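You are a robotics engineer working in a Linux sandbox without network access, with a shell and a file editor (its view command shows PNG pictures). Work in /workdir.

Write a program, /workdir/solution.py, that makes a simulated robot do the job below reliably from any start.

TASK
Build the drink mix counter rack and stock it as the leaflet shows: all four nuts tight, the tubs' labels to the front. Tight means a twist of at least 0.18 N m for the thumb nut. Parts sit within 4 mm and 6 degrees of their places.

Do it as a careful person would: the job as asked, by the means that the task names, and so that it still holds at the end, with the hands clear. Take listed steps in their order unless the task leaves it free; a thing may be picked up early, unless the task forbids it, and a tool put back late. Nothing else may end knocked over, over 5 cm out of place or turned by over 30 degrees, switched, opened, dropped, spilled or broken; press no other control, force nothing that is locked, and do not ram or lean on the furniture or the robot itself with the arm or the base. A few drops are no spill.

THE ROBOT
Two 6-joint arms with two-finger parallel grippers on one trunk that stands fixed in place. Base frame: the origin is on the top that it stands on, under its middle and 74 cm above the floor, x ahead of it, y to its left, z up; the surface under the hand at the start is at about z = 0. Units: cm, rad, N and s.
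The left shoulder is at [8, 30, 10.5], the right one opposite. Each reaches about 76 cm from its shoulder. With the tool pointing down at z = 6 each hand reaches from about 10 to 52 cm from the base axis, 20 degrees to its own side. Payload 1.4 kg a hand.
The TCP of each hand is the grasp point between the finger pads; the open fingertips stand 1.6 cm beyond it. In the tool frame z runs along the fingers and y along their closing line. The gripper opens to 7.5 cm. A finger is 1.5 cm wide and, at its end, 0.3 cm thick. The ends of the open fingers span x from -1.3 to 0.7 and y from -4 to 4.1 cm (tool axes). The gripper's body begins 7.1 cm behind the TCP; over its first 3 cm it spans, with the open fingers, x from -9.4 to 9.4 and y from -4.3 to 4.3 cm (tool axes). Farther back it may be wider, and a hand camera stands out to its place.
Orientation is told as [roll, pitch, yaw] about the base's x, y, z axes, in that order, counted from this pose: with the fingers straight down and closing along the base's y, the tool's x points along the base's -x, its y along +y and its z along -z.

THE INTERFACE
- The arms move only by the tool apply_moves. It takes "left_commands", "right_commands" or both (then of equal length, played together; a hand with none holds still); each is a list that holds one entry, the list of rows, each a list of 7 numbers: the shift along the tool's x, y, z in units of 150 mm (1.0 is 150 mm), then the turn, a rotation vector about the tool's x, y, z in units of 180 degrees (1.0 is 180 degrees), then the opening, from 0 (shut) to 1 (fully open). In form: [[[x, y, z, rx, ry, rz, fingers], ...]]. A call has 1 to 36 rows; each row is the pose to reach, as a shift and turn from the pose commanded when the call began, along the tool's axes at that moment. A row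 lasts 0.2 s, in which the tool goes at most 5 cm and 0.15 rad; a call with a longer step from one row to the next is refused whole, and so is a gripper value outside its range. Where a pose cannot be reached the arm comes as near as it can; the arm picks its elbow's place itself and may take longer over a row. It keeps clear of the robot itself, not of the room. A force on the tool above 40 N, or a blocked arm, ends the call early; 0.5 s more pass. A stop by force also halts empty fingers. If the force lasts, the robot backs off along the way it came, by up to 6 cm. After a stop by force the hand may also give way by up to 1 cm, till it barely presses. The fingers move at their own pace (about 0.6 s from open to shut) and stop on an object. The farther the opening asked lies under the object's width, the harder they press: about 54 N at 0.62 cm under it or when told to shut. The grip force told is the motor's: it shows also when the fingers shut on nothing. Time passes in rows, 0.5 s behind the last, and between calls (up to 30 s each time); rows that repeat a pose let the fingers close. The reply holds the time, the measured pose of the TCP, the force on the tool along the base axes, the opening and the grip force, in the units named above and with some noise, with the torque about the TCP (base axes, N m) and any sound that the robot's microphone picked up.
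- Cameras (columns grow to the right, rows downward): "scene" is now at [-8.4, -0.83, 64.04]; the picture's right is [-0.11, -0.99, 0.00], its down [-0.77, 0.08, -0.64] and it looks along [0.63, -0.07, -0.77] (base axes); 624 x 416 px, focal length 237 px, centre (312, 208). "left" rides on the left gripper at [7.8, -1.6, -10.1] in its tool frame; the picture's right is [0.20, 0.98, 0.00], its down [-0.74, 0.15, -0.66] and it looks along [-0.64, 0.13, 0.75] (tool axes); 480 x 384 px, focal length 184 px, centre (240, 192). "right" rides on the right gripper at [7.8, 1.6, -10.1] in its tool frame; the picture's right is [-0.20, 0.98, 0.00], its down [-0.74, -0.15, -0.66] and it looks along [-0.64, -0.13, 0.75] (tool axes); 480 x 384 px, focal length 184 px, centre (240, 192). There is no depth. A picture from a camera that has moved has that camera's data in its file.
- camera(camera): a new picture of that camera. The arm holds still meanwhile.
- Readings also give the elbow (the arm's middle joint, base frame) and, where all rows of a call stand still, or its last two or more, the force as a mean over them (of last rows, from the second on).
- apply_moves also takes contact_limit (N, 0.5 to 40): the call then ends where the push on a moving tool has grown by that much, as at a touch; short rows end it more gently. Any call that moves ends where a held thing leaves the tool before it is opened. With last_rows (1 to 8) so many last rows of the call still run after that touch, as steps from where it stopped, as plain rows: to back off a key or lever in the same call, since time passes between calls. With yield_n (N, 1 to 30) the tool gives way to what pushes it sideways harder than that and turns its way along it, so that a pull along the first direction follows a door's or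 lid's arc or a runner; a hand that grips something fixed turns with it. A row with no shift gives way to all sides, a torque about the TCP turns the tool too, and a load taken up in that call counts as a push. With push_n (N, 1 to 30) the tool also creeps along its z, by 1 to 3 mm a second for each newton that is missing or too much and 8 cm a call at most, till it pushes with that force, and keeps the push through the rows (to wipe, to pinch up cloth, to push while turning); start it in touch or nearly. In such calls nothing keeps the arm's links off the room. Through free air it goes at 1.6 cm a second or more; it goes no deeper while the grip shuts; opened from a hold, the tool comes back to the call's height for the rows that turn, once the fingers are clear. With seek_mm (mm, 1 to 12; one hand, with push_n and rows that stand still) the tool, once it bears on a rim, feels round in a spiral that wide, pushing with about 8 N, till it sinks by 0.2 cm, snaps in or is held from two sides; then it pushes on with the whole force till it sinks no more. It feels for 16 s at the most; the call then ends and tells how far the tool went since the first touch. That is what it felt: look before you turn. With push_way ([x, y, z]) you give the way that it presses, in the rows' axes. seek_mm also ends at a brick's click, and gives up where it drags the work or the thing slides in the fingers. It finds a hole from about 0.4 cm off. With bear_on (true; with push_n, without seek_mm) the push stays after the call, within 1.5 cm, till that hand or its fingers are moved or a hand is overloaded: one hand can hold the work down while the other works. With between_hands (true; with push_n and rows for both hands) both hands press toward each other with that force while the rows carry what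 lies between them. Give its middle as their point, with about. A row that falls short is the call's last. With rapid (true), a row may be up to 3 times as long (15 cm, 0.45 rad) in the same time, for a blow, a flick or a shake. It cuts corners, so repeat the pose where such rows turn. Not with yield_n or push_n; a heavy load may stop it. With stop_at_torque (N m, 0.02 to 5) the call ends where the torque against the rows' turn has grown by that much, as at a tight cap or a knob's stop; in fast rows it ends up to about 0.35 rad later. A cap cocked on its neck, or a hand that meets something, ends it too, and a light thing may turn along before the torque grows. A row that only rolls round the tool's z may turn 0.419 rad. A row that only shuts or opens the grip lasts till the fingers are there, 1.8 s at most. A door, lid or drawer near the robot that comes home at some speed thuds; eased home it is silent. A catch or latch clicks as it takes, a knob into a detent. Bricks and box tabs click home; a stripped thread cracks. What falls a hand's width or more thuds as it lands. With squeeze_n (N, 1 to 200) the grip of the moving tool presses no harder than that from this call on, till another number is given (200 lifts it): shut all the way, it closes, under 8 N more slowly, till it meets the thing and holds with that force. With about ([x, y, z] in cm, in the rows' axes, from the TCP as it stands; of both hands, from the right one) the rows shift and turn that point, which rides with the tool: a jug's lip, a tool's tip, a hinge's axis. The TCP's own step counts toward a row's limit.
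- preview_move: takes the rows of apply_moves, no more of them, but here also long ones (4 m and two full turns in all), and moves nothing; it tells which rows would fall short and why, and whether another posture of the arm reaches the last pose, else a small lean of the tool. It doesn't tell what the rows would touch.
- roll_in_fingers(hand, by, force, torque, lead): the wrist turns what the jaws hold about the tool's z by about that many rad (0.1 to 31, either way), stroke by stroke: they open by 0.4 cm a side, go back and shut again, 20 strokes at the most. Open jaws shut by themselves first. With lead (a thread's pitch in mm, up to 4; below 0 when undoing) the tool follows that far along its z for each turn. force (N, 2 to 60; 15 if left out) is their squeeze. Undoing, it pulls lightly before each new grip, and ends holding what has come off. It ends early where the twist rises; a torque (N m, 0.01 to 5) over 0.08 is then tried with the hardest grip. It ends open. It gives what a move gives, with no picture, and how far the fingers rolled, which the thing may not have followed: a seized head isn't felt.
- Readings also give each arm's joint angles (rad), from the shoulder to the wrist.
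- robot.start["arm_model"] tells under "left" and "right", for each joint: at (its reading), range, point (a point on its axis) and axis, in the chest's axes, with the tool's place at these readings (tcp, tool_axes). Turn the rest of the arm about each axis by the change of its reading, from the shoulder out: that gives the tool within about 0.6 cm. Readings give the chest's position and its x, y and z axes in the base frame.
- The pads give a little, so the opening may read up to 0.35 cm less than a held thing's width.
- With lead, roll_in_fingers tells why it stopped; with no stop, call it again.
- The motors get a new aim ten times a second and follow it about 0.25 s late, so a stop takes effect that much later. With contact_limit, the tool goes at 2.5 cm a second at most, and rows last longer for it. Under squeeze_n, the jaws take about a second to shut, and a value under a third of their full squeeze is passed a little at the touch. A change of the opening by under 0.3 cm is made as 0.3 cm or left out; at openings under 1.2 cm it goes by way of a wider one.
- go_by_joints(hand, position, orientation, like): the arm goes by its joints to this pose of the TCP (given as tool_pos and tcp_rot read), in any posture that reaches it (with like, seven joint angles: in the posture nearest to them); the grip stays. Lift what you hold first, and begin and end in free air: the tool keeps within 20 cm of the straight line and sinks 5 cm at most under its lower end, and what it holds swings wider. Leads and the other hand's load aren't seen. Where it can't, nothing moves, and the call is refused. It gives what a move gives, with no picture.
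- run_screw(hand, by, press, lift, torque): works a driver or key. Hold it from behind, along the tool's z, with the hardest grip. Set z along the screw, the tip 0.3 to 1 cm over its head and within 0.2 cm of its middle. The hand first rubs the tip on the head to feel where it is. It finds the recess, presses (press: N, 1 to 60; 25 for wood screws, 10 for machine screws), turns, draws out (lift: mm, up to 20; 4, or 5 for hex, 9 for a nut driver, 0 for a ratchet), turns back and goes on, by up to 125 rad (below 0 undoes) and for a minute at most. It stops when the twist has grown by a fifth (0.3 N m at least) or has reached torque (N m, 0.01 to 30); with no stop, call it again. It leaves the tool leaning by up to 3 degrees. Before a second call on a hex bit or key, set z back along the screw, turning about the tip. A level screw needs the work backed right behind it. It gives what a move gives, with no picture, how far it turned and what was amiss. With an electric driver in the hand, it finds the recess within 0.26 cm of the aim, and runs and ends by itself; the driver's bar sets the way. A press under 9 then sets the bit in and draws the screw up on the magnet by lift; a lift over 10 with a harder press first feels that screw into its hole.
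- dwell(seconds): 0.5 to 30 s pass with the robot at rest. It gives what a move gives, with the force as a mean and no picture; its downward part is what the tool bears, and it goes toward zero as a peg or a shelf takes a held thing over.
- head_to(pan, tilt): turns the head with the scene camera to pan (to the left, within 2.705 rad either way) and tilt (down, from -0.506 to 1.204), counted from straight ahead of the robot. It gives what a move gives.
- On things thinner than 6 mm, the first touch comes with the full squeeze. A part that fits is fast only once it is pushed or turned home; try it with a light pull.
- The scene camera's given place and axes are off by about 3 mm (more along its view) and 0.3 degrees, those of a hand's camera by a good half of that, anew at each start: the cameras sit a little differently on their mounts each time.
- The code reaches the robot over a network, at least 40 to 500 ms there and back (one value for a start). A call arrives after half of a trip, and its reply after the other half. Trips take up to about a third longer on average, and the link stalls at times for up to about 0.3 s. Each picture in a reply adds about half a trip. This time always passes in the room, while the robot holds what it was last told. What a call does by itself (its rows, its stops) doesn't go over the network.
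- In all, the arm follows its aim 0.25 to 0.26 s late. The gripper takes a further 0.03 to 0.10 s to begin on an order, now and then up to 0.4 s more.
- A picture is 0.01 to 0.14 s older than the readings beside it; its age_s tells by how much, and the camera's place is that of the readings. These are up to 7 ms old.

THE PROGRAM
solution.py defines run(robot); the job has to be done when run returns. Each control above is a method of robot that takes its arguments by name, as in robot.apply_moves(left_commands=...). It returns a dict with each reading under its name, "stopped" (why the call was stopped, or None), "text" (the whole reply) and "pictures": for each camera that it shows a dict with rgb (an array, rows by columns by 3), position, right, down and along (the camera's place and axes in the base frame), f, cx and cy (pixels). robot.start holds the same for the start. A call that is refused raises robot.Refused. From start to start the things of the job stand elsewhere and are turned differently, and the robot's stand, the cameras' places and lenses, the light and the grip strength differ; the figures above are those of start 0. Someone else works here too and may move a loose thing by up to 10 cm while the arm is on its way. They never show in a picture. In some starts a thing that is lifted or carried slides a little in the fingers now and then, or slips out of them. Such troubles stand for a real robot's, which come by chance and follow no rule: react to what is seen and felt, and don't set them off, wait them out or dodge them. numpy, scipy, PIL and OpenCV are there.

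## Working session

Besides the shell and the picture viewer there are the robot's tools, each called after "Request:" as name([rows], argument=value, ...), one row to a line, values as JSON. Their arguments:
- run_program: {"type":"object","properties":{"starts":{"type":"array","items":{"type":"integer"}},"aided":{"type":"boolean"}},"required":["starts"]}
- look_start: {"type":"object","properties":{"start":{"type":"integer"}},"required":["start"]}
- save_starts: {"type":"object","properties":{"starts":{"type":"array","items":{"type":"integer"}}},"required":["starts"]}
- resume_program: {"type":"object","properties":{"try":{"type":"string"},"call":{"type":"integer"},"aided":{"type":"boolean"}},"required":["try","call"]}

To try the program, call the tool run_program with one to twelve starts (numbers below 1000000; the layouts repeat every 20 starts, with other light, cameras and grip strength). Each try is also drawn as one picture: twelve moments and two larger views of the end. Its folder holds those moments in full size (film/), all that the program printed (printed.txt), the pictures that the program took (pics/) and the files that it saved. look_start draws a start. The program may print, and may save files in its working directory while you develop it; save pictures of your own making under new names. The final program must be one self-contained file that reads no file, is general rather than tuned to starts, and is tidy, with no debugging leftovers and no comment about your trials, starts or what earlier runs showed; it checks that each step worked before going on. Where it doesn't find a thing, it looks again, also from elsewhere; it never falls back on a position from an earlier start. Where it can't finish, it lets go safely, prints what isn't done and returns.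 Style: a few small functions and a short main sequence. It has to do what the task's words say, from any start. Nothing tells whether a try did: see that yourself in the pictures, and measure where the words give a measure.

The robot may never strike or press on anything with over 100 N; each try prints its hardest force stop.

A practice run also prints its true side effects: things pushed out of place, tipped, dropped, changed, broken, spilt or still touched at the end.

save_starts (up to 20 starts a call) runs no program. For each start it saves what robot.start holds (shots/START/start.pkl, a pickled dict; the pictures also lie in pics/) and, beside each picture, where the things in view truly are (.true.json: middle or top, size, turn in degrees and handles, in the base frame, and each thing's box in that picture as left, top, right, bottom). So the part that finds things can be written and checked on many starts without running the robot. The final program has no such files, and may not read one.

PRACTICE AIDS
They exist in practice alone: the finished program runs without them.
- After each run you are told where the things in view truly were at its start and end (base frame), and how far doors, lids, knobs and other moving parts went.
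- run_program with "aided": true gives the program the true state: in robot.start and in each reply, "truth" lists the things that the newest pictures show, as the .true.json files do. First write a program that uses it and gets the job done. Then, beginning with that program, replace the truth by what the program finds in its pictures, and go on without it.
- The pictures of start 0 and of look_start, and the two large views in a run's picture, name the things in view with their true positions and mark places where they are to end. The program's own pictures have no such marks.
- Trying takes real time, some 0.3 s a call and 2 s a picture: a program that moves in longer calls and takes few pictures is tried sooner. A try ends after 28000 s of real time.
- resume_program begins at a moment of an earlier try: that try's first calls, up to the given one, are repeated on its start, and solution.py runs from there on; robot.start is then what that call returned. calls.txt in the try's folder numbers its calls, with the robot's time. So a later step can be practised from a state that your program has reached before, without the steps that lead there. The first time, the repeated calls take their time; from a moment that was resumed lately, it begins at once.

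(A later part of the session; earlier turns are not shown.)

```bash
cd /workdir && ls && wc -l src/* && ls -d */ | head -50 && ls tries 2>/dev/null | tail -30
```

```text
dev
o001.jpg
o002.jpg
o003.jpg
o004.jpg
o005.jpg
o006.jpg
o007.jpg
o008.jpg
o009.jpg
o010.jpg
o011.jpg
o012.jpg
o013.jpg
o014.jpg
o015.jpg
o016.jpg
o017.jpg
o018.jpg
o019.jpg
o020.jpg
o021.jpg
o024.jpg
o041.jpg
o185.jpg
pics
runs
shots
solution.py
src
start0
tools
view
   264 src/a_shapes.py
   381 src/b_belief.py
   371 src/c_arm.py
   275 src/d_world.py
   257 src/e_find.py
   487 src/f_handle.py
   240 src/g_steps.py
   185 src/h_build.py
   114 src/i_nuts.py
    60 src/j_tubs.py
   128 src/k_main.py
  2762 total
dev/
pics/
runs/
shots/
src/
start0/
tools/
view/
```

```bash
cd /workdir && cat src/f_handle.py src/k_main.py
```

```text
# ---------------------------------------------------------------- looking

def viewpoints(world, arm, point, distance, margin, count):
    """Free motor angles from which the hand's camera has that point in the open half of its picture, and its places."""
    T = np.array([pointing((0, 0, 0), arm.bearing(point) + yaw, pitch, roll) for yaw, pitch, roll
                  in RANDOM.uniform((-80, -5, -20), (80, 85, 20), (count, 3)) * DEG])
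    rays = arm.lens.rays(RANDOM.uniform((170, 70), (310, 140), (count, 2)))
    rays *= distance * RANDOM.uniform(0.85, 1.2, (count, 1)) / norm(rays, axis=1, keepdims=True)
    T[:, :3, 3] = point - (T[:, :3, :3] @ carry(arm.true_mount(), rays)[..., None])[..., 0]
    Q, room = arm.solve(T)
    good = room > 0.08
    if good.any():
        good[good] = world.clearance(arm, Q[good], cap=margin) >= margin
    return Q[good], (T[good] @ arm.true_mount())[:, :3, 3]


def go_and_see(world, arm, points, distance=20, margin=2.5, facing=(0, 0, 0)):
    """Takes the hand's camera, if it can, to where these points show, best from the side that `facing` points to."""
    middle, other = points.mean(0), world.other(arm)
    for farther, share, count, laziness in ((1, 1, 500, 0.04), (1.4, 1, 800, 0.2), (1.2, 0.6, 2000, 0.04),
                                            (1.9, 0.6, 2000, 0.5)):
        Q, eyes = (part[:60] for part in viewpoints(world, arm, middle, distance * farther, margin * share, count))
        if len(Q):
            balls = other.balls(other.q, other.gap)[0]
            merit = np.array([1 - hidden(eye, points, world.solids(), balls).mean() for eye in eyes])
            merit += np.minimum(arm.room(Q), 0.3) / 2 - laziness * norm(Q - arm.q, axis=1)
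            merit += 0.5 * (eyes - middle) @ facing / norm(eyes - middle, axis=1)
            if world.go(arm, Q[np.argsort(-merit)[:3]], min(margin, 4)):
                return
    log("TROUBLE no viewpoint")


def top_of(thing):
    return carry(thing.pose(), thing.shape.points[:: 1 + len(thing.shape.points) // 40] + [0, 0, 0.1])


def shows(world, arm, wanted, or_hidden=False):
    """Takes a picture; true if the part is in it. Loose parts that fit it badly are sought near their places."""
    view = world.view(arm)
    seen = world.study(view, [wanted])
    if or_hidden and (wanted not in seen or seen[wanted].count < 20):
        return True
    for thing in [t for t in world.things if t.parent is None and not t.lost]:
        sighting = seen.get(thing)
        quality, plain = (sighting.quality, sighting.plain() and sighting.count > 35) if sighting else (0, False)
        absent = wanted.rides_on(thing) and not any(t in seen and seen[t].fits for t in (thing, wanted))
        if absent or plain and quality < (0.75 if thing.kind == "shelf" else 0.4):
            anyhow = not upright(thing.pose()) or thing.place()[2] > 0.3
            if search(world, view, thing, 13, max(FITS, quality + 0.12), anyhow) and wanted.rides_on(thing):
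                seen = world.study(view, [wanted])
    return wanted in seen and seen[wanted].fits


def nearer_arm(world, place):
    return min(world.arms, key=lambda arm: norm(arm.pivots[0, :2] - place[:2]))


def search_near(world, place, things, within=np.inf, anyhow=False, distance=30, facing=(0, 0, 1.5)):
    """Searches for these parts with a hand's camera near that place. Returns those not found."""
    arm = world.work_with(nearer_arm(world, place))
    go_and_see(world, arm, place + ring(min(distance / 5, within / 2), 1.5), distance, facing=facing)
    view = world.view(arm)
    world.study(view)
    return [thing for thing in things if not search(world, view, thing, within, anyhow=anyhow)]


def stations(world):
    """Places over which the hands' cameras see the whole table between them."""
    places = grid((16, 42), (20, 38, 0, -20, -40), [0])
    return [place for place in places if world.right_end < place[1] < world.left_end]


def sweep(world, things):
    """Searches the whole table for these parts with the hands' cameras. Returns those not found."""
    for place in stations(world):
        things = things and search_near(world, place, things)
    return things


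def vacant_slots(world, thing):
    """Where a frame or the sign can stand, as (parent, pose in it): in the holder, then in the rack."""
    in_rack = {"frame": [channel(1), channel(-1)], "sign": [shift(0, CHANNEL_Y + SLOT_Y, PLATE + SLOT_BOTTOM - NOTCH)]}
    slots = [(world.the("holder"), local) for kind, local in IN_HOLDER if kind == thing.kind]
    slots += [(world.the("base"), local) for local in in_rack.get(thing.kind, [])]
    return [(parent, local) for parent, local in slots if not world.at(thing.kind, parent.pose() @ local)]


def stands_in_slot(world, thing):
    """Looks whether a lost frame or sign stands in a slot near its last place, even askew."""
    last = thing.pose()
    for parent, local in vacant_slots(world, thing):
        if norm(carry(parent.pose(), local[:3, 3]) - last[:3, 3]) < 8:
            thing.put(parent, local, ASKEW[thing.kind])
            thing.missing = False
            arm = world.work_with(nearer_arm(world, thing.place()))
            go_and_see(world, arm, top_of(thing), 24, 4, thing.pose()[:3, int(thing.kind == "sign")] * -0.5)
            if shows(world, arm, thing):
                return True
            thing.put(None, last, TUMBLED)
            thing.missing = True
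    return False


def lies_there(world, thing):
    """Searches from near by for a part that may have fallen over, close to its place. A nut has to show in two looks
    of three, and which way up it lies shows only from low down."""
    finds, needed = 0, 1 + (thing.kind == "nut")
    for height in (1.5, -0.8, 0.2)[:2 * needed - 1]:
        within = 2.5 if finds else 4.5
        finds += not search_near(world, thing.place(), [thing], within, True, 15 + thing.shape.radius, (0, 0, height))
        if finds == needed:
            return True
    return False


def find_again(world, thing):
    """Looks for a part that is not where it was: near by, then from the head, then everywhere."""
    def found_from(place):
        if place is not None:
            return not search_near(world, place, [thing], 20 + norm((place - last[:3, 3])[:2]), anyhow)
        for arm in world.arms:
            world.park(arm)
        return not survey(world, [thing], anyhow)

    thing = thing.parent if thing.parent is world.the("holder") else thing
    thing.attach(None)
    last = thing.pose()
    anyhow = last[2, 3] > 1 or world.troubles > 3 if thing.kind == "shelf" else thing.kind not in ("base", "holder")
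    thing.missing, thing.placed, thing.ruled_out = True, False, []
    if stands_in_slot(world, thing):
        return
    for place in (last[:3, 3] * [1, 1, 0], last[:3, 3] * [1, 1, 0.3], None, None, *stations(world)):
        if found_from(place):
            if not anyhow or lies_there(world, thing):
                thing.ruled_out = []
                return
            thing.ruled_out.append(thing.place())
            thing.mean, thing.missing = last, True
    raise Trouble(f"the {thing} is not to be found")


def look_at(world, thing, facing=(-0.9, 0, 0.5)):
    """Looks at a loose part from near by, and searches for it if it is not there."""
    arm = world.work_with(nearer_arm(world, thing.place()))
    go_and_see(world, arm, top_of(thing), 17 + thing.shape.radius / 2, 3, np.array(facing))
    if not shows(world, arm, thing):
        find_again(world, thing)


def calibrate(world, arm):
    """Looks at the parts from several sides, till the arm's model agrees with the pictures."""
    world.work_with(arm)
    targets = sorted((t for t in world.things if not t.parent and not t.lost),
                     key=lambda t: norm(t.place()[:2] - arm.pivots[0, :2]))
    base, good = world.the("base"), 0
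    for k, target in enumerate([base, base, *targets[:8:2], base, *targets[1:8:2], base]):
        distance, margin = (36, 7) if good < 1 else (27, 5) if good < 3 else (20, 3)
        go_and_see(world, arm, top_of(target), distance, margin, np.array([0, arm.sign * (-1) ** k * 0.6, 0]))
        view = world.view(arm)
        seen = world.study(view)
        good += sum(s.count for s in seen.values() if s.fits) > 150
        if base in seen and seen[base].fits and Colours(world, view).front_shows(base) < -0.15:
            base.put(None, base.pose() @ turn(z=np.pi), ON_TABLE)
            world.study(view)
        if good >= 7:
            return
    if good < 4:
        raise Trouble(f"the {arm.side} hand's camera does not make out the parts")


# ---------------------------------------------------------------- taking and setting down

class Grip(NamedTuple):
    """A part's least and greatest width between the fingers, their opening round it, and their squeeze."""
    least: float
    most: float
    opening: float
    squeeze: float = 200


GRIPS = {"base": Grip(2.14, 2.14, 3.9), "frame": Grip(1.2, 1.8, 2.8), "shelf": Grip(5.6, 5.6, 7.1),
         "sign": Grip(0.4, 0.4, 2.4), "nut": Grip(1.5, 2.54, 3.75), "tub": Grip(4.04, 4.26, 5.45, 25)}
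BACK, ABOVE, RELEASE = 6.0, 2.5, 0.7
IN_HAND = spread((0.2, 0.08, 0.2), (1.2, 3, 1.2))
HAND_CORNERS = np.array([(0, 0, TIP, 1), (-10.8, 0, -6, 1), (9, 0, -10, 1), (0, 0, -30, 1)])
ALL_ROUND = np.arange(0, 360, 15)
AWKWARD, REGRASP = 3.2, 1.0


def touching(point, depth, *degrees):
    """A tool pose with this yaw, pitch and roll, whose fingertips reach that far past the point."""
    return pointing(point, *np.radians(degrees)) @ shift(z=depth - TIP)


def unzip(pairs):
    return tuple(map(np.array, zip(*pairs)))


@functools.cache
def grasps(kind):
    """Tool poses in the part's frame, each with a cost. The steep ones are for parts that have fallen over."""
    pairs = itertools.product
    if kind == "base":
        return [(touching((x, y, 2.05), 0.7, yaw, pitch), pitch / 60)
                for x, y, yaw, pitch in pairs((-SPAN, SPAN), (-6.5, 0, 7), (-90, 90), (0, 15, 30))]
    if kind == "frame":
        return ([(touching((0, 0.2, 8.6), 1.6, 90, pitch), abs(pitch - 30) / 60) for pitch in range(10, 55, 5)]
                + [(touching((0, 0.22, 5.6), 0.1, yaw, pitch), 2)
                   for yaw, pitch in pairs((0, 180), (-90, -70, -55, -50, 62, 68, 75, 90))])
    if kind == "shelf":
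        spots = [(3, range(0, 40, 5), 0), (0, range(0, 20, 5), 2), (-4, range(-20, 20, 5), 3), (-6.5, (-20, -10, 0), 4)]
        return [(touching((side * x, 0, 1.1), 0.8, 90 + side * 90, pitch), cost + abs(pitch) / 60)
                for x, pitches, cost in spots for side, pitch in pairs((-1, 1), pitches)]
    if kind == "sign":
        return [(touching((side * x, 0, 6.2), 1.2, 90 + side * 90, pitch), abs(x - 2) / 15 + pitch / 100)
                for side, x, pitch in pairs((-1, 1), range(-4, 9, 2), range(20, 55, 5)) if x > 0 or pitch < 40]
    if kind == "nut":
        return ([(touching((0, 0, 1.1 if abs(pitch) < 125 else 0.5), 0.75, yaw, pitch), min(1.5, abs(pitch) / 40))
                 for yaw, pitch in pairs(ALL_ROUND, range(-170, 181, 10))]
                + [(touching((0, 0, 1.1), 0.55, *angles), 1.8) for angles in pairs(ALL_ROUND, (-30, -20), (-10, 10))])
    return [(touching((0, 0, 5.4), 1.2, yaw, pitch), abs(pitch) / 100 + (not 0 <= pitch <= 50))
            for yaw, pitch in pairs(ALL_ROUND, range(-150, 151, 10))]


def tool_efforts(world, arm, thing, tools, opening):
    """The arm's cost of going to these tool poses and of lifting or drawing back. After troubles it dares more."""
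    costs, chosen = np.full(len(tools), np.inf), np.flatnonzero(arm.solve(tools)[1] > 0.01)
    if len(chosen):
        tools = tools[chosen]
        Q, room = arm.solve(np.stack([tools, shift(z=ABOVE) @ tools, tools @ shift(z=-ABOVE)], 1))
        clear = world.clearance(arm, Q, opening, [thing], bare=True, cap=1.0)
        room, clear = room.reshape(-1, 3).min(1), clear.reshape(-1, 3).min(1)
        good = (room > 0.01) & (clear > -0.07 * world.troubles)
        costs[chosen] = np.where(good, 2 - np.minimum(room / 0.25, 1) - clear - 5 * np.minimum(clear, 0), np.inf)
        for failed in arm.shunned:
            costs[chosen] += norm((tools - failed) * [5, 5, 5, 1], axis=(1, 2)) < 3
    return costs


def efforts(world, arm, thing, poses, holds, taking=True, slope=0.25):
    """For each pose of the part and each hold, the arm's cost of taking or leaving it there. The fingers' closing
    line may have that slope."""
    poses, holds, grip = np.array(poses), np.array(holds), GRIPS[thing.kind]
    heights = np.einsum("ni,mij->nmj", poses[:, 2], holds)
    n, m = np.nonzero((abs(heights[..., 1]) < slope) & ((heights @ HAND_CORNERS.T).min(2) > 0))
    tools, costs = poses[n] @ holds[m], np.full(heights.shape[:2], np.inf)
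    if len(tools):
        keys = np.round(tools.reshape(-1, 16) @ np.sqrt(np.arange(16) + np.pi), 7)
        _, distinct, which = np.unique(keys, return_index=True, return_inverse=True)
        opening = grip.opening if taking else grip.most + RELEASE
        costs[n, m] = np.concatenate([tool_efforts(world, arm, thing, tools[some], opening)
                                      for some in np.array_split(distinct, len(distinct) // 500 + 1)])[which]
    return costs + 2 * heights[..., 1] ** 2


def taking_costs(world, thing, poses):
    """For each pose of the part, the least cost of taking it."""
    holds, costs = unzip(grasps(thing.kind))
    return np.min([costs + efforts(world, arm, thing, poses, holds) for arm in world.arms], axis=(0, 2))


class Plan(NamedTuple):
    cost: float
    thing: Thing
    arm: Arm = None
    grasp: np.ndarray = None
    goal: np.ndarray = None


def cheapest(plans):
    return min(plans, key=lambda plan: plan.cost)


def best_plan(world, thing, goals, options=None):
    """The cheapest plan for moving the part to one of the goals, which are (pose, cost). After troubles it varies."""
    plans, held = [Plan(np.inf, thing)], isinstance(thing.parent, Arm)
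    holds, costs = unzip([(inv(thing.mean), 0)] if held else options or grasps(thing.kind))
    effort = functools.partial(efforts, world, slope=0.65 if thing.kind == "tub" else 0.25)
    costs = costs + RANDOM.exponential(0.3 * world.troubles, len(costs))
    for arm in [] if not goals else [thing.parent] if held else world.arms:
        taking = costs if held else costs + effort(arm, thing, [thing.pose()], holds)[0]
        usable, (poses, goal_costs) = np.isfinite(taking), unzip(goals)
        if usable.any():
            totals = taking[usable] + effort(arm, thing, poses, holds[usable], False) + goal_costs[:, None]
            for k in np.argsort(totals.min(0))[:15]:
                grasp, goal = holds[usable][k], totals[:, k].argmin()
                if held or totals[goal, k] == np.inf or arm.is_let(thing.pose() @ grasp, GRIPS[thing.kind].opening):
                    plans.append(Plan(totals[goal, k], thing, arm, grasp, poses[goal]))
                    break
    return cheapest(plans)


def lying_poses(thing):
    """The ways in which the part may be laid down at the origin: as usual, or if it has fallen over, anyhow."""
    T = thing.pose()
    spin = np.arctan2(-T[2, 0], -T[2, 1]) if thing.shape.round and abs(T[2, 2]) < 0.95 else 0
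    return [turn(z=yaw * DEG) @ resting(thing.shape, rest) @ turn(z=spin) for yaw in ALL_ROUND
            for rest in RESTS[thing.kind] if upright(rest) or not upright(T)]


def free_spots(world, thing, users, avoid=()):
    """Poses on the table, with costs, at a few places within easy reach of each of these arms."""
    def costs_at(places, lyings):
        poses = np.array([shift(*place) for place in places])[:, None] @ lyings
        points = carry_each(poses.reshape(-1, 4, 4), thing.shape.points[::3])
        room = world.gaps(np.pad(points, ((0, 0), (0, 0), (0, 1))), [thing], 6.0)
        if len(avoid):
            room = np.minimum(room, KDTree(avoid[:, :2]).query(points[..., :2])[0].min(1) - 1)
        crowding = np.where(room > 0.9, (6 - room) * 0.4 + 2 * (room < 1.5), np.inf).reshape(len(places), -1)
        return poses, crowding + norm(places - thing.place(), axis=1)[:, None] / 60

    lyings, spots = np.array(lying_poses(thing)), []
    table = grid(np.arange(8, 44, 2.0), np.arange(world.right_end + 4, world.left_end - 4, 2.0), [0])
    for user in users if len(lyings) else ():
        places = table[abs(norm(table[:, :2] - user.pivots[0, :2], axis=1) - 30) < 10]
        costs = costs_at(places, lyings[:1] if thing.shape.round else lyings[:12])[1].min(1)
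        for _ in range(6):
            best = places[[costs.argmin()]]
            spots += [spot for spot in zip(*(part[0] for part in costs_at(best, lyings))) if spot[1] < np.inf]
            costs[norm(places - best, axis=1) < 7] += 10
    return spots


def stages(world, thing, goals):
    """Poses on the table, each with the cost of getting the part on from there to a goal, by further regrasps too."""
    spots = free_spots(world, thing, world.arms)
    if not spots:
        return []
    (poses, costs), (ends, end_costs), (holds, hold_costs) = map(unzip, (spots, goals, grasps(thing.kind)))
    there = np.array([efforts(world, arm, thing, poses, holds) for arm in world.arms])
    leaving = np.array([efforts(world, arm, thing, ends, holds, False) for arm in world.arms])
    onward = (leaving + end_costs[:, None]).min(1)
    for _ in range(4):
        values = costs + REGRASP + (there + (onward + hold_costs)[:, None]).min((0, 2))
        onward = np.minimum(onward, (there + values[:, None]).min(1))
    return [stage for stage in zip(poses, values) if stage[1] < np.inf]


def reach(world, arm, *tools):
    """Goes to the first of these tool poses that is free and within reach."""
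    Q, room = arm.solve(np.array(tools))
    if room.max() < 0:
        raise Trouble(f"the {arm.side} hand cannot reach there")
    merit = np.minimum(room, 0.02) * 200 + world.clearance(arm, Q, cap=0.5)
    if not world.go(arm, [Q[k] for k in np.argsort(-merit, kind="stable") if room[k] >= 0]):
        raise Trouble(f"the {arm.side} arm finds no free way")


def holds_it(arm, thing):
    return GRIPS[thing.kind].least - 0.45 < arm.gap < GRIPS[thing.kind].most + 0.3


def close_in(world, arm, thing, grasp):
    """Grips the part, after looking whether it is still there. A grasp that fails is shunned from then on."""
    def tool(back=0.0):
        return thing.pose() @ grasp @ shift(z=-back)

    arm.grip(GRIPS[thing.kind].opening)
    planned, may_hide = tool(), thing.kind == "nut" and world.troubles > 0
    arm.shunned.append(planned)
    reach(world, arm, tool(BACK), tool(4), tool(ABOVE))
    if not shows(world, arm, thing, may_hide):
        find_again(world, thing)
        raise Trouble(f"the {thing} was not at its place")
    if norm((tool() - planned)[:3] * [10, 10, 10, 1]) > 2.5:
        raise Trouble(f"the {thing} has been moved")
    arm.slide(tool(ABOVE))
    if not shows(world, arm, thing, may_hide) or arm.miss(tool(ABOVE)) > 1.2:
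        raise Trouble(f"the {thing} has been moved")
    arm.settle(tool(ABOVE), 0.3)
    with contextlib.suppress(Trouble):
        arm.advance(tool())
        if arm.miss(tool()) < 1.2:
            arm.settle(tool(), 0.35 if thing.kind == "tub" else 0.2)
    if arm.miss(tool()) > 0.6:
        raise Trouble(f"the fingers do not get round the {thing}")
    arm.grip(0, GRIPS[thing.kind].squeeze)
    if not holds_it(arm, thing):
        raise Trouble(f"the fingers missed the {thing}")
    arm.shunned.pop()


def take(world, plan):
    cost, thing, arm, grasp, _ = plan
    if cost == np.inf:
        raise Trouble(f"neither hand can take the {thing} to its place")
    if thing.parent is not world.work_with(arm):
        close_in(world, arm, thing, grasp)
        thing.clasp(arm, grasp, IN_HAND)
        thing.placed, thing.clues = False, thing.clues * 0.5
        arm.slide(shift(z=ABOVE) @ arm.pose(), 0.7)
    check_load(world, arm, thing)


def let_go(world, arm, thing, parent, play):
    """Leaves the part with its new parent, and draws the hand back."""
    arm.grip(min(GRIPS[thing.kind].most, arm.gap + 0.35) + RELEASE)
    thing.attach(parent)
    thing.play = play
    back_off(world, arm)


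def back_off(world, arm):
    """Draws the empty hand back by the freest of a few straight ways."""
    here = arm.pose()
    ends = [end for way in (4.5, 3, 1.5) for end in (here @ shift(z=-way), shift(z=way) @ here,
                                                     arm.lifted(here @ shift(z=-way / 2), way / 2, 0.035 * way))]
    Q, room = arm.solve([between(here, end, part) for end in ends for part in (0.3, 0.6, 1)], arm.q)
    merits = np.minimum(world.clearance(arm, Q), [0.2, 0.5, 1] * len(ends)) + 100 * np.minimum(room, 0)
    arm.slide(ends[np.argmax(merits.reshape(-1, 3).sum(1) - 0.02 * np.arange(len(ends)))], 0.8)


def check_load(world, arm, thing):
    """Feels whether the part is still in the fingers and looks how it lies there. Tells if it showed."""
    if not holds_it(arm, thing):
        raise Trouble(f"the {thing} slipped out of the fingers")
    other = world.other(arm)
    thing.loosen(thing.play * 0.3)
    return any([shows(world, eye, thing) for eye in ([arm] if other.is_parked() else [other, arm])])


def carry_over(world, arm, thing, goal, height):
    """Carries the held part to a little over that height above the goal, which is a function giving its pose."""
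    reach(world, arm, *[shift(z=height + more) @ goal() @ inv(thing.mean) for more in (2.5, 1.2, 0.3)])
    check_load(world, arm, thing)


def move_on_table(world, plan):
    _, thing, arm, _, goal = plan
    take(world, plan)
    carry_over(world, arm, thing, lambda: goal, 0.5)
    arm.slide(shift(z=0.8) @ goal @ inv(thing.mean))
    arm.advance(shift(z=-0.1) @ goal @ inv(thing.mean))
    let_go(world, arm, thing, None, ON_TABLE)
    if upright(goal):
        thing.loosen(spread(0.1, 1))
        thing.pin(planar(*thing.place()[:2], yaw_of(thing.pose())), spread((99, 99, 0.03), (0.1, 0.1, 999)))
    steady = upright(goal) and not (thing.kind == "nut" and world.troubles)
    if not (shows(world, arm, thing) if steady else lies_there(world, thing)):
        find_again(world, thing)


def pinches(thing):
    """Tool poses in the part's frame from all sides, however it lies, each with a cost."""
    middle = carry(thing.pose(), thing.shape.centre)
    return [(inv(thing.pose()) @ touching(middle, 0.3, yaw, pitch, roll), pitch / 100)
            for yaw, pitch, roll in itertools.product(ALL_ROUND, range(-15, 61, 15), (-12, 0, 12))]


def make_room(world, thing):
    """For a part that no hand can get at: looks at it anew, and dares to go nearer to the neighbours' things. After
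    that, sets aside the loose part next to it, or pulls a nut out by any grip."""
    look_at(world, thing)
    y, points = thing.place()[1], carry(thing.pose(), thing.shape.points)
    world.fence(min(world.right_end, y - 8), max(world.left_end, y + 6))
    others = [t for t in world.things if t is not thing and not t.parent and t.kind in ("nut", "tub", "shelf")]
    for other in sorted(others, key=lambda t: cdist([t.place()], points).min())[:3 * (world.troubles > 0)]:
        around = np.concatenate([points + offset for offset in ring(7, 0)])
        plan = best_plan(world, other, free_spots(world, other, world.arms, around))
        if plan.cost < np.inf and cdist([other.place()], points).min() < 14:
            return move_on_table(world, plan)
    if thing.kind == "nut":
        move_on_table(world, best_plan(world, thing, free_spots(world, thing, world.arms), pinches(thing)))


def pick(world, things, goals):
    """Takes one of these parts so that it can be set at one of the goals. If need be it is first laid down
    elsewhere or otherwise turned."""
    things = [t for t in things if isinstance(t.parent, Arm) or norm(t.place() - goals[0][0][:3, 3]) < 3.5] or things
    plan = cheapest(best_plan(world, thing, goals) for thing in things)
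    for _ in range(5):
        if plan.cost < AWKWARD:
            break
        staging = cheapest(best_plan(world, thing, stages(world, thing, goals)) for thing in things)
        log("   plan", round(plan.cost, 2), "staging", round(staging.cost, 2), staging.arm and (staging.arm.side, staging.goal[:3, 3], round(lean_of(staging.goal) / DEG)))
        if staging.cost >= plan.cost:
            break
        move_on_table(world, staging)
        things = [staging.thing]
        plan = best_plan(world, staging.thing, goals)
    log("   plan", round(plan.cost, 2), plan.arm and (plan.arm.side, round(lean_of(plan.grasp @ DOWN) / DEG)))
    if plan.cost == np.inf and not isinstance(plan.thing.parent, Arm):
        make_room(world, plan.thing)
    take(world, plan)
    return plan


# ---------------------------------------------------------------- the job

POCKETS = list(itertools.product(STOCK, (0, 1, -1)))
SLACK = 1.15


def look_over(world, parts):
    """Measures these parts of the rack afresh, from both sides and from the head. Returns those that showed."""
    def shown_to(eye):
        return [part for part, sighting in world.study(world.view(eye), parts).items() if sighting.fits]

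    front, middles, shown = -world.the("base").pose()[:3, 1], np.array([top_of(part).mean(0) for part in parts]), []
    for part in parts:
        part.loosen(part.play)
        part.clues = 0.3 * part.clues
    for arm in world.arms:
        for ahead, up in ((2.5, 1), (1, 1.5)):
            go_and_see(world, world.work_with(arm), middles, 23, 4, ahead * front + [0, 0.8 * arm.sign, up])
            shown += shown_to(arm)
    world.park(arm)
    shown_to(world.head)
    return shown


def check_rack(world):
    """Looks over the rack, and sets the sign and the tubs right if they have shifted."""
    parts = world.all("sign") + world.all("tub")
    for _ in range(3):
        placed = [part for part in parts if part.placed]
        shown = look_over(world, placed)
        for part in placed:
            if part not in shown or not sits(world, part, SLACK):
                inspect(world, part)
            part.placed = sits(world, part, SLACK)
            log("   check", part, part.placed, offset(part, world.the("base").pose() @ part.seat) / spread(1, 1))
        if all(part.placed for part in parts):
            return
        if world.loose("sign"):
            fit_sign(world)
        for level, place in POCKETS:
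            stock(world, level, place)
    raise Trouble("the sign or a tub does not stay at its place")


def put_away(world, thing):
    """Sets a held part down on the table, or if it cannot stand there, in the holder."""
    def way(height):
        return holder.pose() @ local @ shift(z=CHANNEL_TOP - PLATE + height)

    arm = thing.parent
    if thing.kind in LOOSE:
        move_on_table(world, best_plan(world, thing, free_spots(world, thing, [arm])))
    else:
        holder, local = vacant_slots(world, thing)[0]
        carry_over(world, arm, thing, lambda: way(0), 0)
        enter(world, arm, thing, way, (0, 0, 0), 1.8, 1.2)
        let_go(world, arm, thing, holder, PLAY_IN_SLOT[thing.kind])


def free_hands(world, keep=()):
    """Draws the hands clear of what they touch, and puts away what they hold, except for these kinds."""
    for arm in world.arms:
        held = next(iter(world.load(arm)), None)
        if held and not holds_it(arm, held):
            held.attach(None)
            held.missing = True
        if arm.opening == 0 and not world.load(arm):
            arm.grip(arm.gap + 1)
        if world.clearance(arm, arm.q)[0] < 1:
            with contextlib.suppress(Trouble):
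                arm.slide(shift(z=3) @ arm.pose(), 0.6) if world.load(arm) else back_off(world, arm)
    for thing in world.things:
        if isinstance(thing.parent, Arm) and thing.kind not in keep:
            put_away(world, thing)


def recover(world):
    """Clears up after a trouble, and finds what has been lost. At first, a frame or the sign stays in the hand."""
    free_hands(world, keep=() if world.troubles == 4 else ("frame", "sign"))
    for thing in world.things:
        if thing.missing and world.surveyed:
            find_again(world, thing)


def attempt(world, step, *arguments):
    """Does the step, and tries anew after a trouble. Returns None, or the last trouble if it never worked."""
    for troubles in (*range(8), *range(1, 8)):
        world.troubles = troubles
        try:
            if troubles:
                recover(world)
            step(world, *arguments)
            return None
        except Exception as trouble:
            last = trouble
            print(f"A trouble in {step.__name__}: {trouble}.")
            log("TROUBLE", step.__name__, trouble, "" if isinstance(trouble, Trouble) else traceback.format_exc())
    return last


def withdraw(world):
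    free_hands(world)
    for arm in world.arms:
        world.park(arm)


SIDES = {1: "right", -1: "left"}
JOB = {"clearing the view": [swing_aside], "finding the parts": [look_around], "setting the base": [set_base],
       **{f"the {name} frame": [fit_frame, side] for side, name in SIDES.items()},
       **{f"the {level} shelf": [fit_shelf, level] for level in STEPS},
       **{f"the {level} {name} nut": [fit_nut, side, level] for level in STEPS for side, name in SIDES.items()},
       "the sign": [fit_sign],
       **{f"{STOCK[level]} tub {k % 3 + 1}": [stock, level, place] for k, (level, place) in enumerate(POCKETS)},
       "the last check": [check_rack]}


def run(robot):
    world, steps = World(robot), list(JOB)
    expect_parts(world)
    while steps and not (trouble := attempt(world, *JOB[steps[0]])):
        steps.pop(0)
    if steps:
        print(f"Stopped, as {trouble}. Not done: {', '.join(steps)}.")
    world.surveyed = False
    if trouble := attempt(world, withdraw):
        print(f"The hands are not clear, as {trouble}.")
```

```bash
cd /workdir && cat tools/tr.sh; ls runs | tail -10; for s in 2120 2127; do echo == $s; tools/tr.sh 052_start$s | cut -c1-220 | head -60; done
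```

```text
#!/bin/bash
# tr.sh RUN... : troubles, drops, finds
for r in "$@"; do echo "== $r"; grep -h "STEP\|TROUBLE\|\] find_again\|DROPPED\|make_room" /workdir/runs/$r/dev.txt | awk '/STEP/{s=$0; next} {if(s){print s; s=""} print}' | sed 's/stopped in row.*left the tool.*/SLIP/; s/the .* arm was stopped on its way: the held thing left the tool (on purpose)/(drop)/' | grep -v "(drop)" | cut -c1-${W:-120} | tr -s ' '; done
051_start5010
051_start5011
052_start2120
052_start2121
052_start2124
052_start2126
052_start2127
052_start2129
052_start2130
052_start2133
== 2120
== 052_start2120
[40 118s] STEP set_base
[52 146s] DROPPED nut 23/47 [ 35.27 -13.55 7.81] 0.0
[53 147s] find_again nut@[ 35.74 -13.47 5.86]
[114 286s] DROPPED nut 10/16 [25.48 22.79 5.91] 0.0
[115 287s] find_again nut@[25.44 22.7 3.92]
[380 727s] STEP set_nut -1 lower
[394 767s] DROPPED nut 34/38 [14.12 10.33 10.79] 0.0
[395 768s] find_again nut@[14.06 10.31 9.01]
[426 826s] STEP set_nut 1 upper
[460 900s] TROUBLE set_nut the nut does not sit right 
[485 932s] TROUBLE set_nut the nut does not sit right 
[485 932s] make_room nut@[ 21.82 -10.97 11.17]
[511 973s] TROUBLE set_nut neither hand can take the nut to its place 
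[547 1046s] STEP set_nut -1 upper
[660 1186s] TROUBLE set_nut the nut does not go in 
[661 1187s] TROUBLE set_nut neither hand can take the nut to its place 
[661 1187s] TROUBLE set_nut neither hand can take the nut to its place 
[661 1187s] TROUBLE set_nut neither hand can take the nut to its place 
[661 1187s] TROUBLE set_nut neither hand can take the nut to its place 
[661 1187s] TROUBLE set_nut neither hand can take the nut to its place 
[661 1187s] TROUBLE set_nut neither hand can take the nut to its place 
[661 1187s] TROUBLE set_nut neither hand can take the nut to its place 
[661 1187s] TROUBLE set_nut neither hand can take the nut to its place 
[661 1187s] TROUBLE set_nut neither hand can take the nut to its place 
[661 1187s] TROUBLE set_nut neither hand can take the nut to its place 
[661 1187s] TROUBLE set_nut neither hand can take the nut to its place 
[661 1187s] TROUBLE set_nut neither hand can take the nut to its place 
[661 1187s] TROUBLE set_nut neither hand can take the nut to its place 
[661 1187s] TROUBLE set_nut neither hand can take the nut to its place 
[661 1187s] STEP withdraw
[661 1187s] TROUBLE withdraw neither hand can take the nut to its place 
[661 1187s] TROUBLE withdraw neither hand can take the nut to its place 
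[661 1187s] TROUBLE withdraw neither hand can take the nut to its place 
[661 1187s] TROUBLE withdraw neither hand can take the nut to its place 
[661 1187s] TROUBLE withdraw neither hand can take the nut to its place 
[661 1187s] TROUBLE withdraw neither hand can take the nut to its place 
[661 1187s] TROUBLE withdraw neither hand can take the nut to its place 
[661 1187s] TROUBLE withdraw neither hand can take the nut to its place 
[661 1187s] TROUBLE withdraw neither hand can take the nut to its place 
[661 1187s] TROUBLE withdraw neither hand can take the nut to its place 
[661 1187s] TROUBLE withdraw neither hand can take the nut to its place 
[661 1187s] TROUBLE withdraw neither hand can take the nut to its place 
[661 1187s] TROUBLE withdraw neither hand can take the nut to its place 
[661 1187s] TROUBLE withdraw neither hand can take the nut to its place 
[661 1187s] TROUBLE withdraw neither hand can take the nut to its place 
== 2127
== 052_start2127
[307 556s] STEP set_nut -1 lower
[322 598s] DROPPED nut 29/37 [14.55 12.64 12.46] 0.0
[323 599s] find_again nut@[14.62 12.69 10.61]
[341 636s] DROPPED nut 26/38 [16.03 13.59 11.75] 0.0
[342 637s] find_again nut@[16.09 13.58 9.82]
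[363 689s] DROPPED nut 22/35 [19.75 -1.73 17.13] 0.0
[364 690s] find_again nut@[20.09 -1.64 15.33]
[390 797s] TROUBLE set_nut the nut has been moved 
[400 812s] TROUBLE set_nut the fingers do not get round the nut 
[495 919s] TROUBLE set_nut the nut does not go in 
[510 951s] find_again nut@[25.49 17.76 1.72]
[519 982s] TROUBLE set_nut the nut has been moved 
[552 1038s] STEP set_nut 1 upper
[558 1084s] TROUBLE set_nut the nut has been moved 
[562 1118s] find_again nut@[15.43 10.87 1.52]
[571 1145s] TROUBLE set_nut the nut was not at its place 
[575 1157s] TROUBLE set_nut the nut has been moved 
[586 1175s] TROUBLE set_nut the fingers missed the nut 
[593 1190s] TROUBLE set_nut the nut has been moved 
[660 1371s] STEP set_nut -1 upper
[660 1371s] make_room nut@[18.79 16.96 0.55]
[672 1428s] TROUBLE set_nut the nut has been moved 
```

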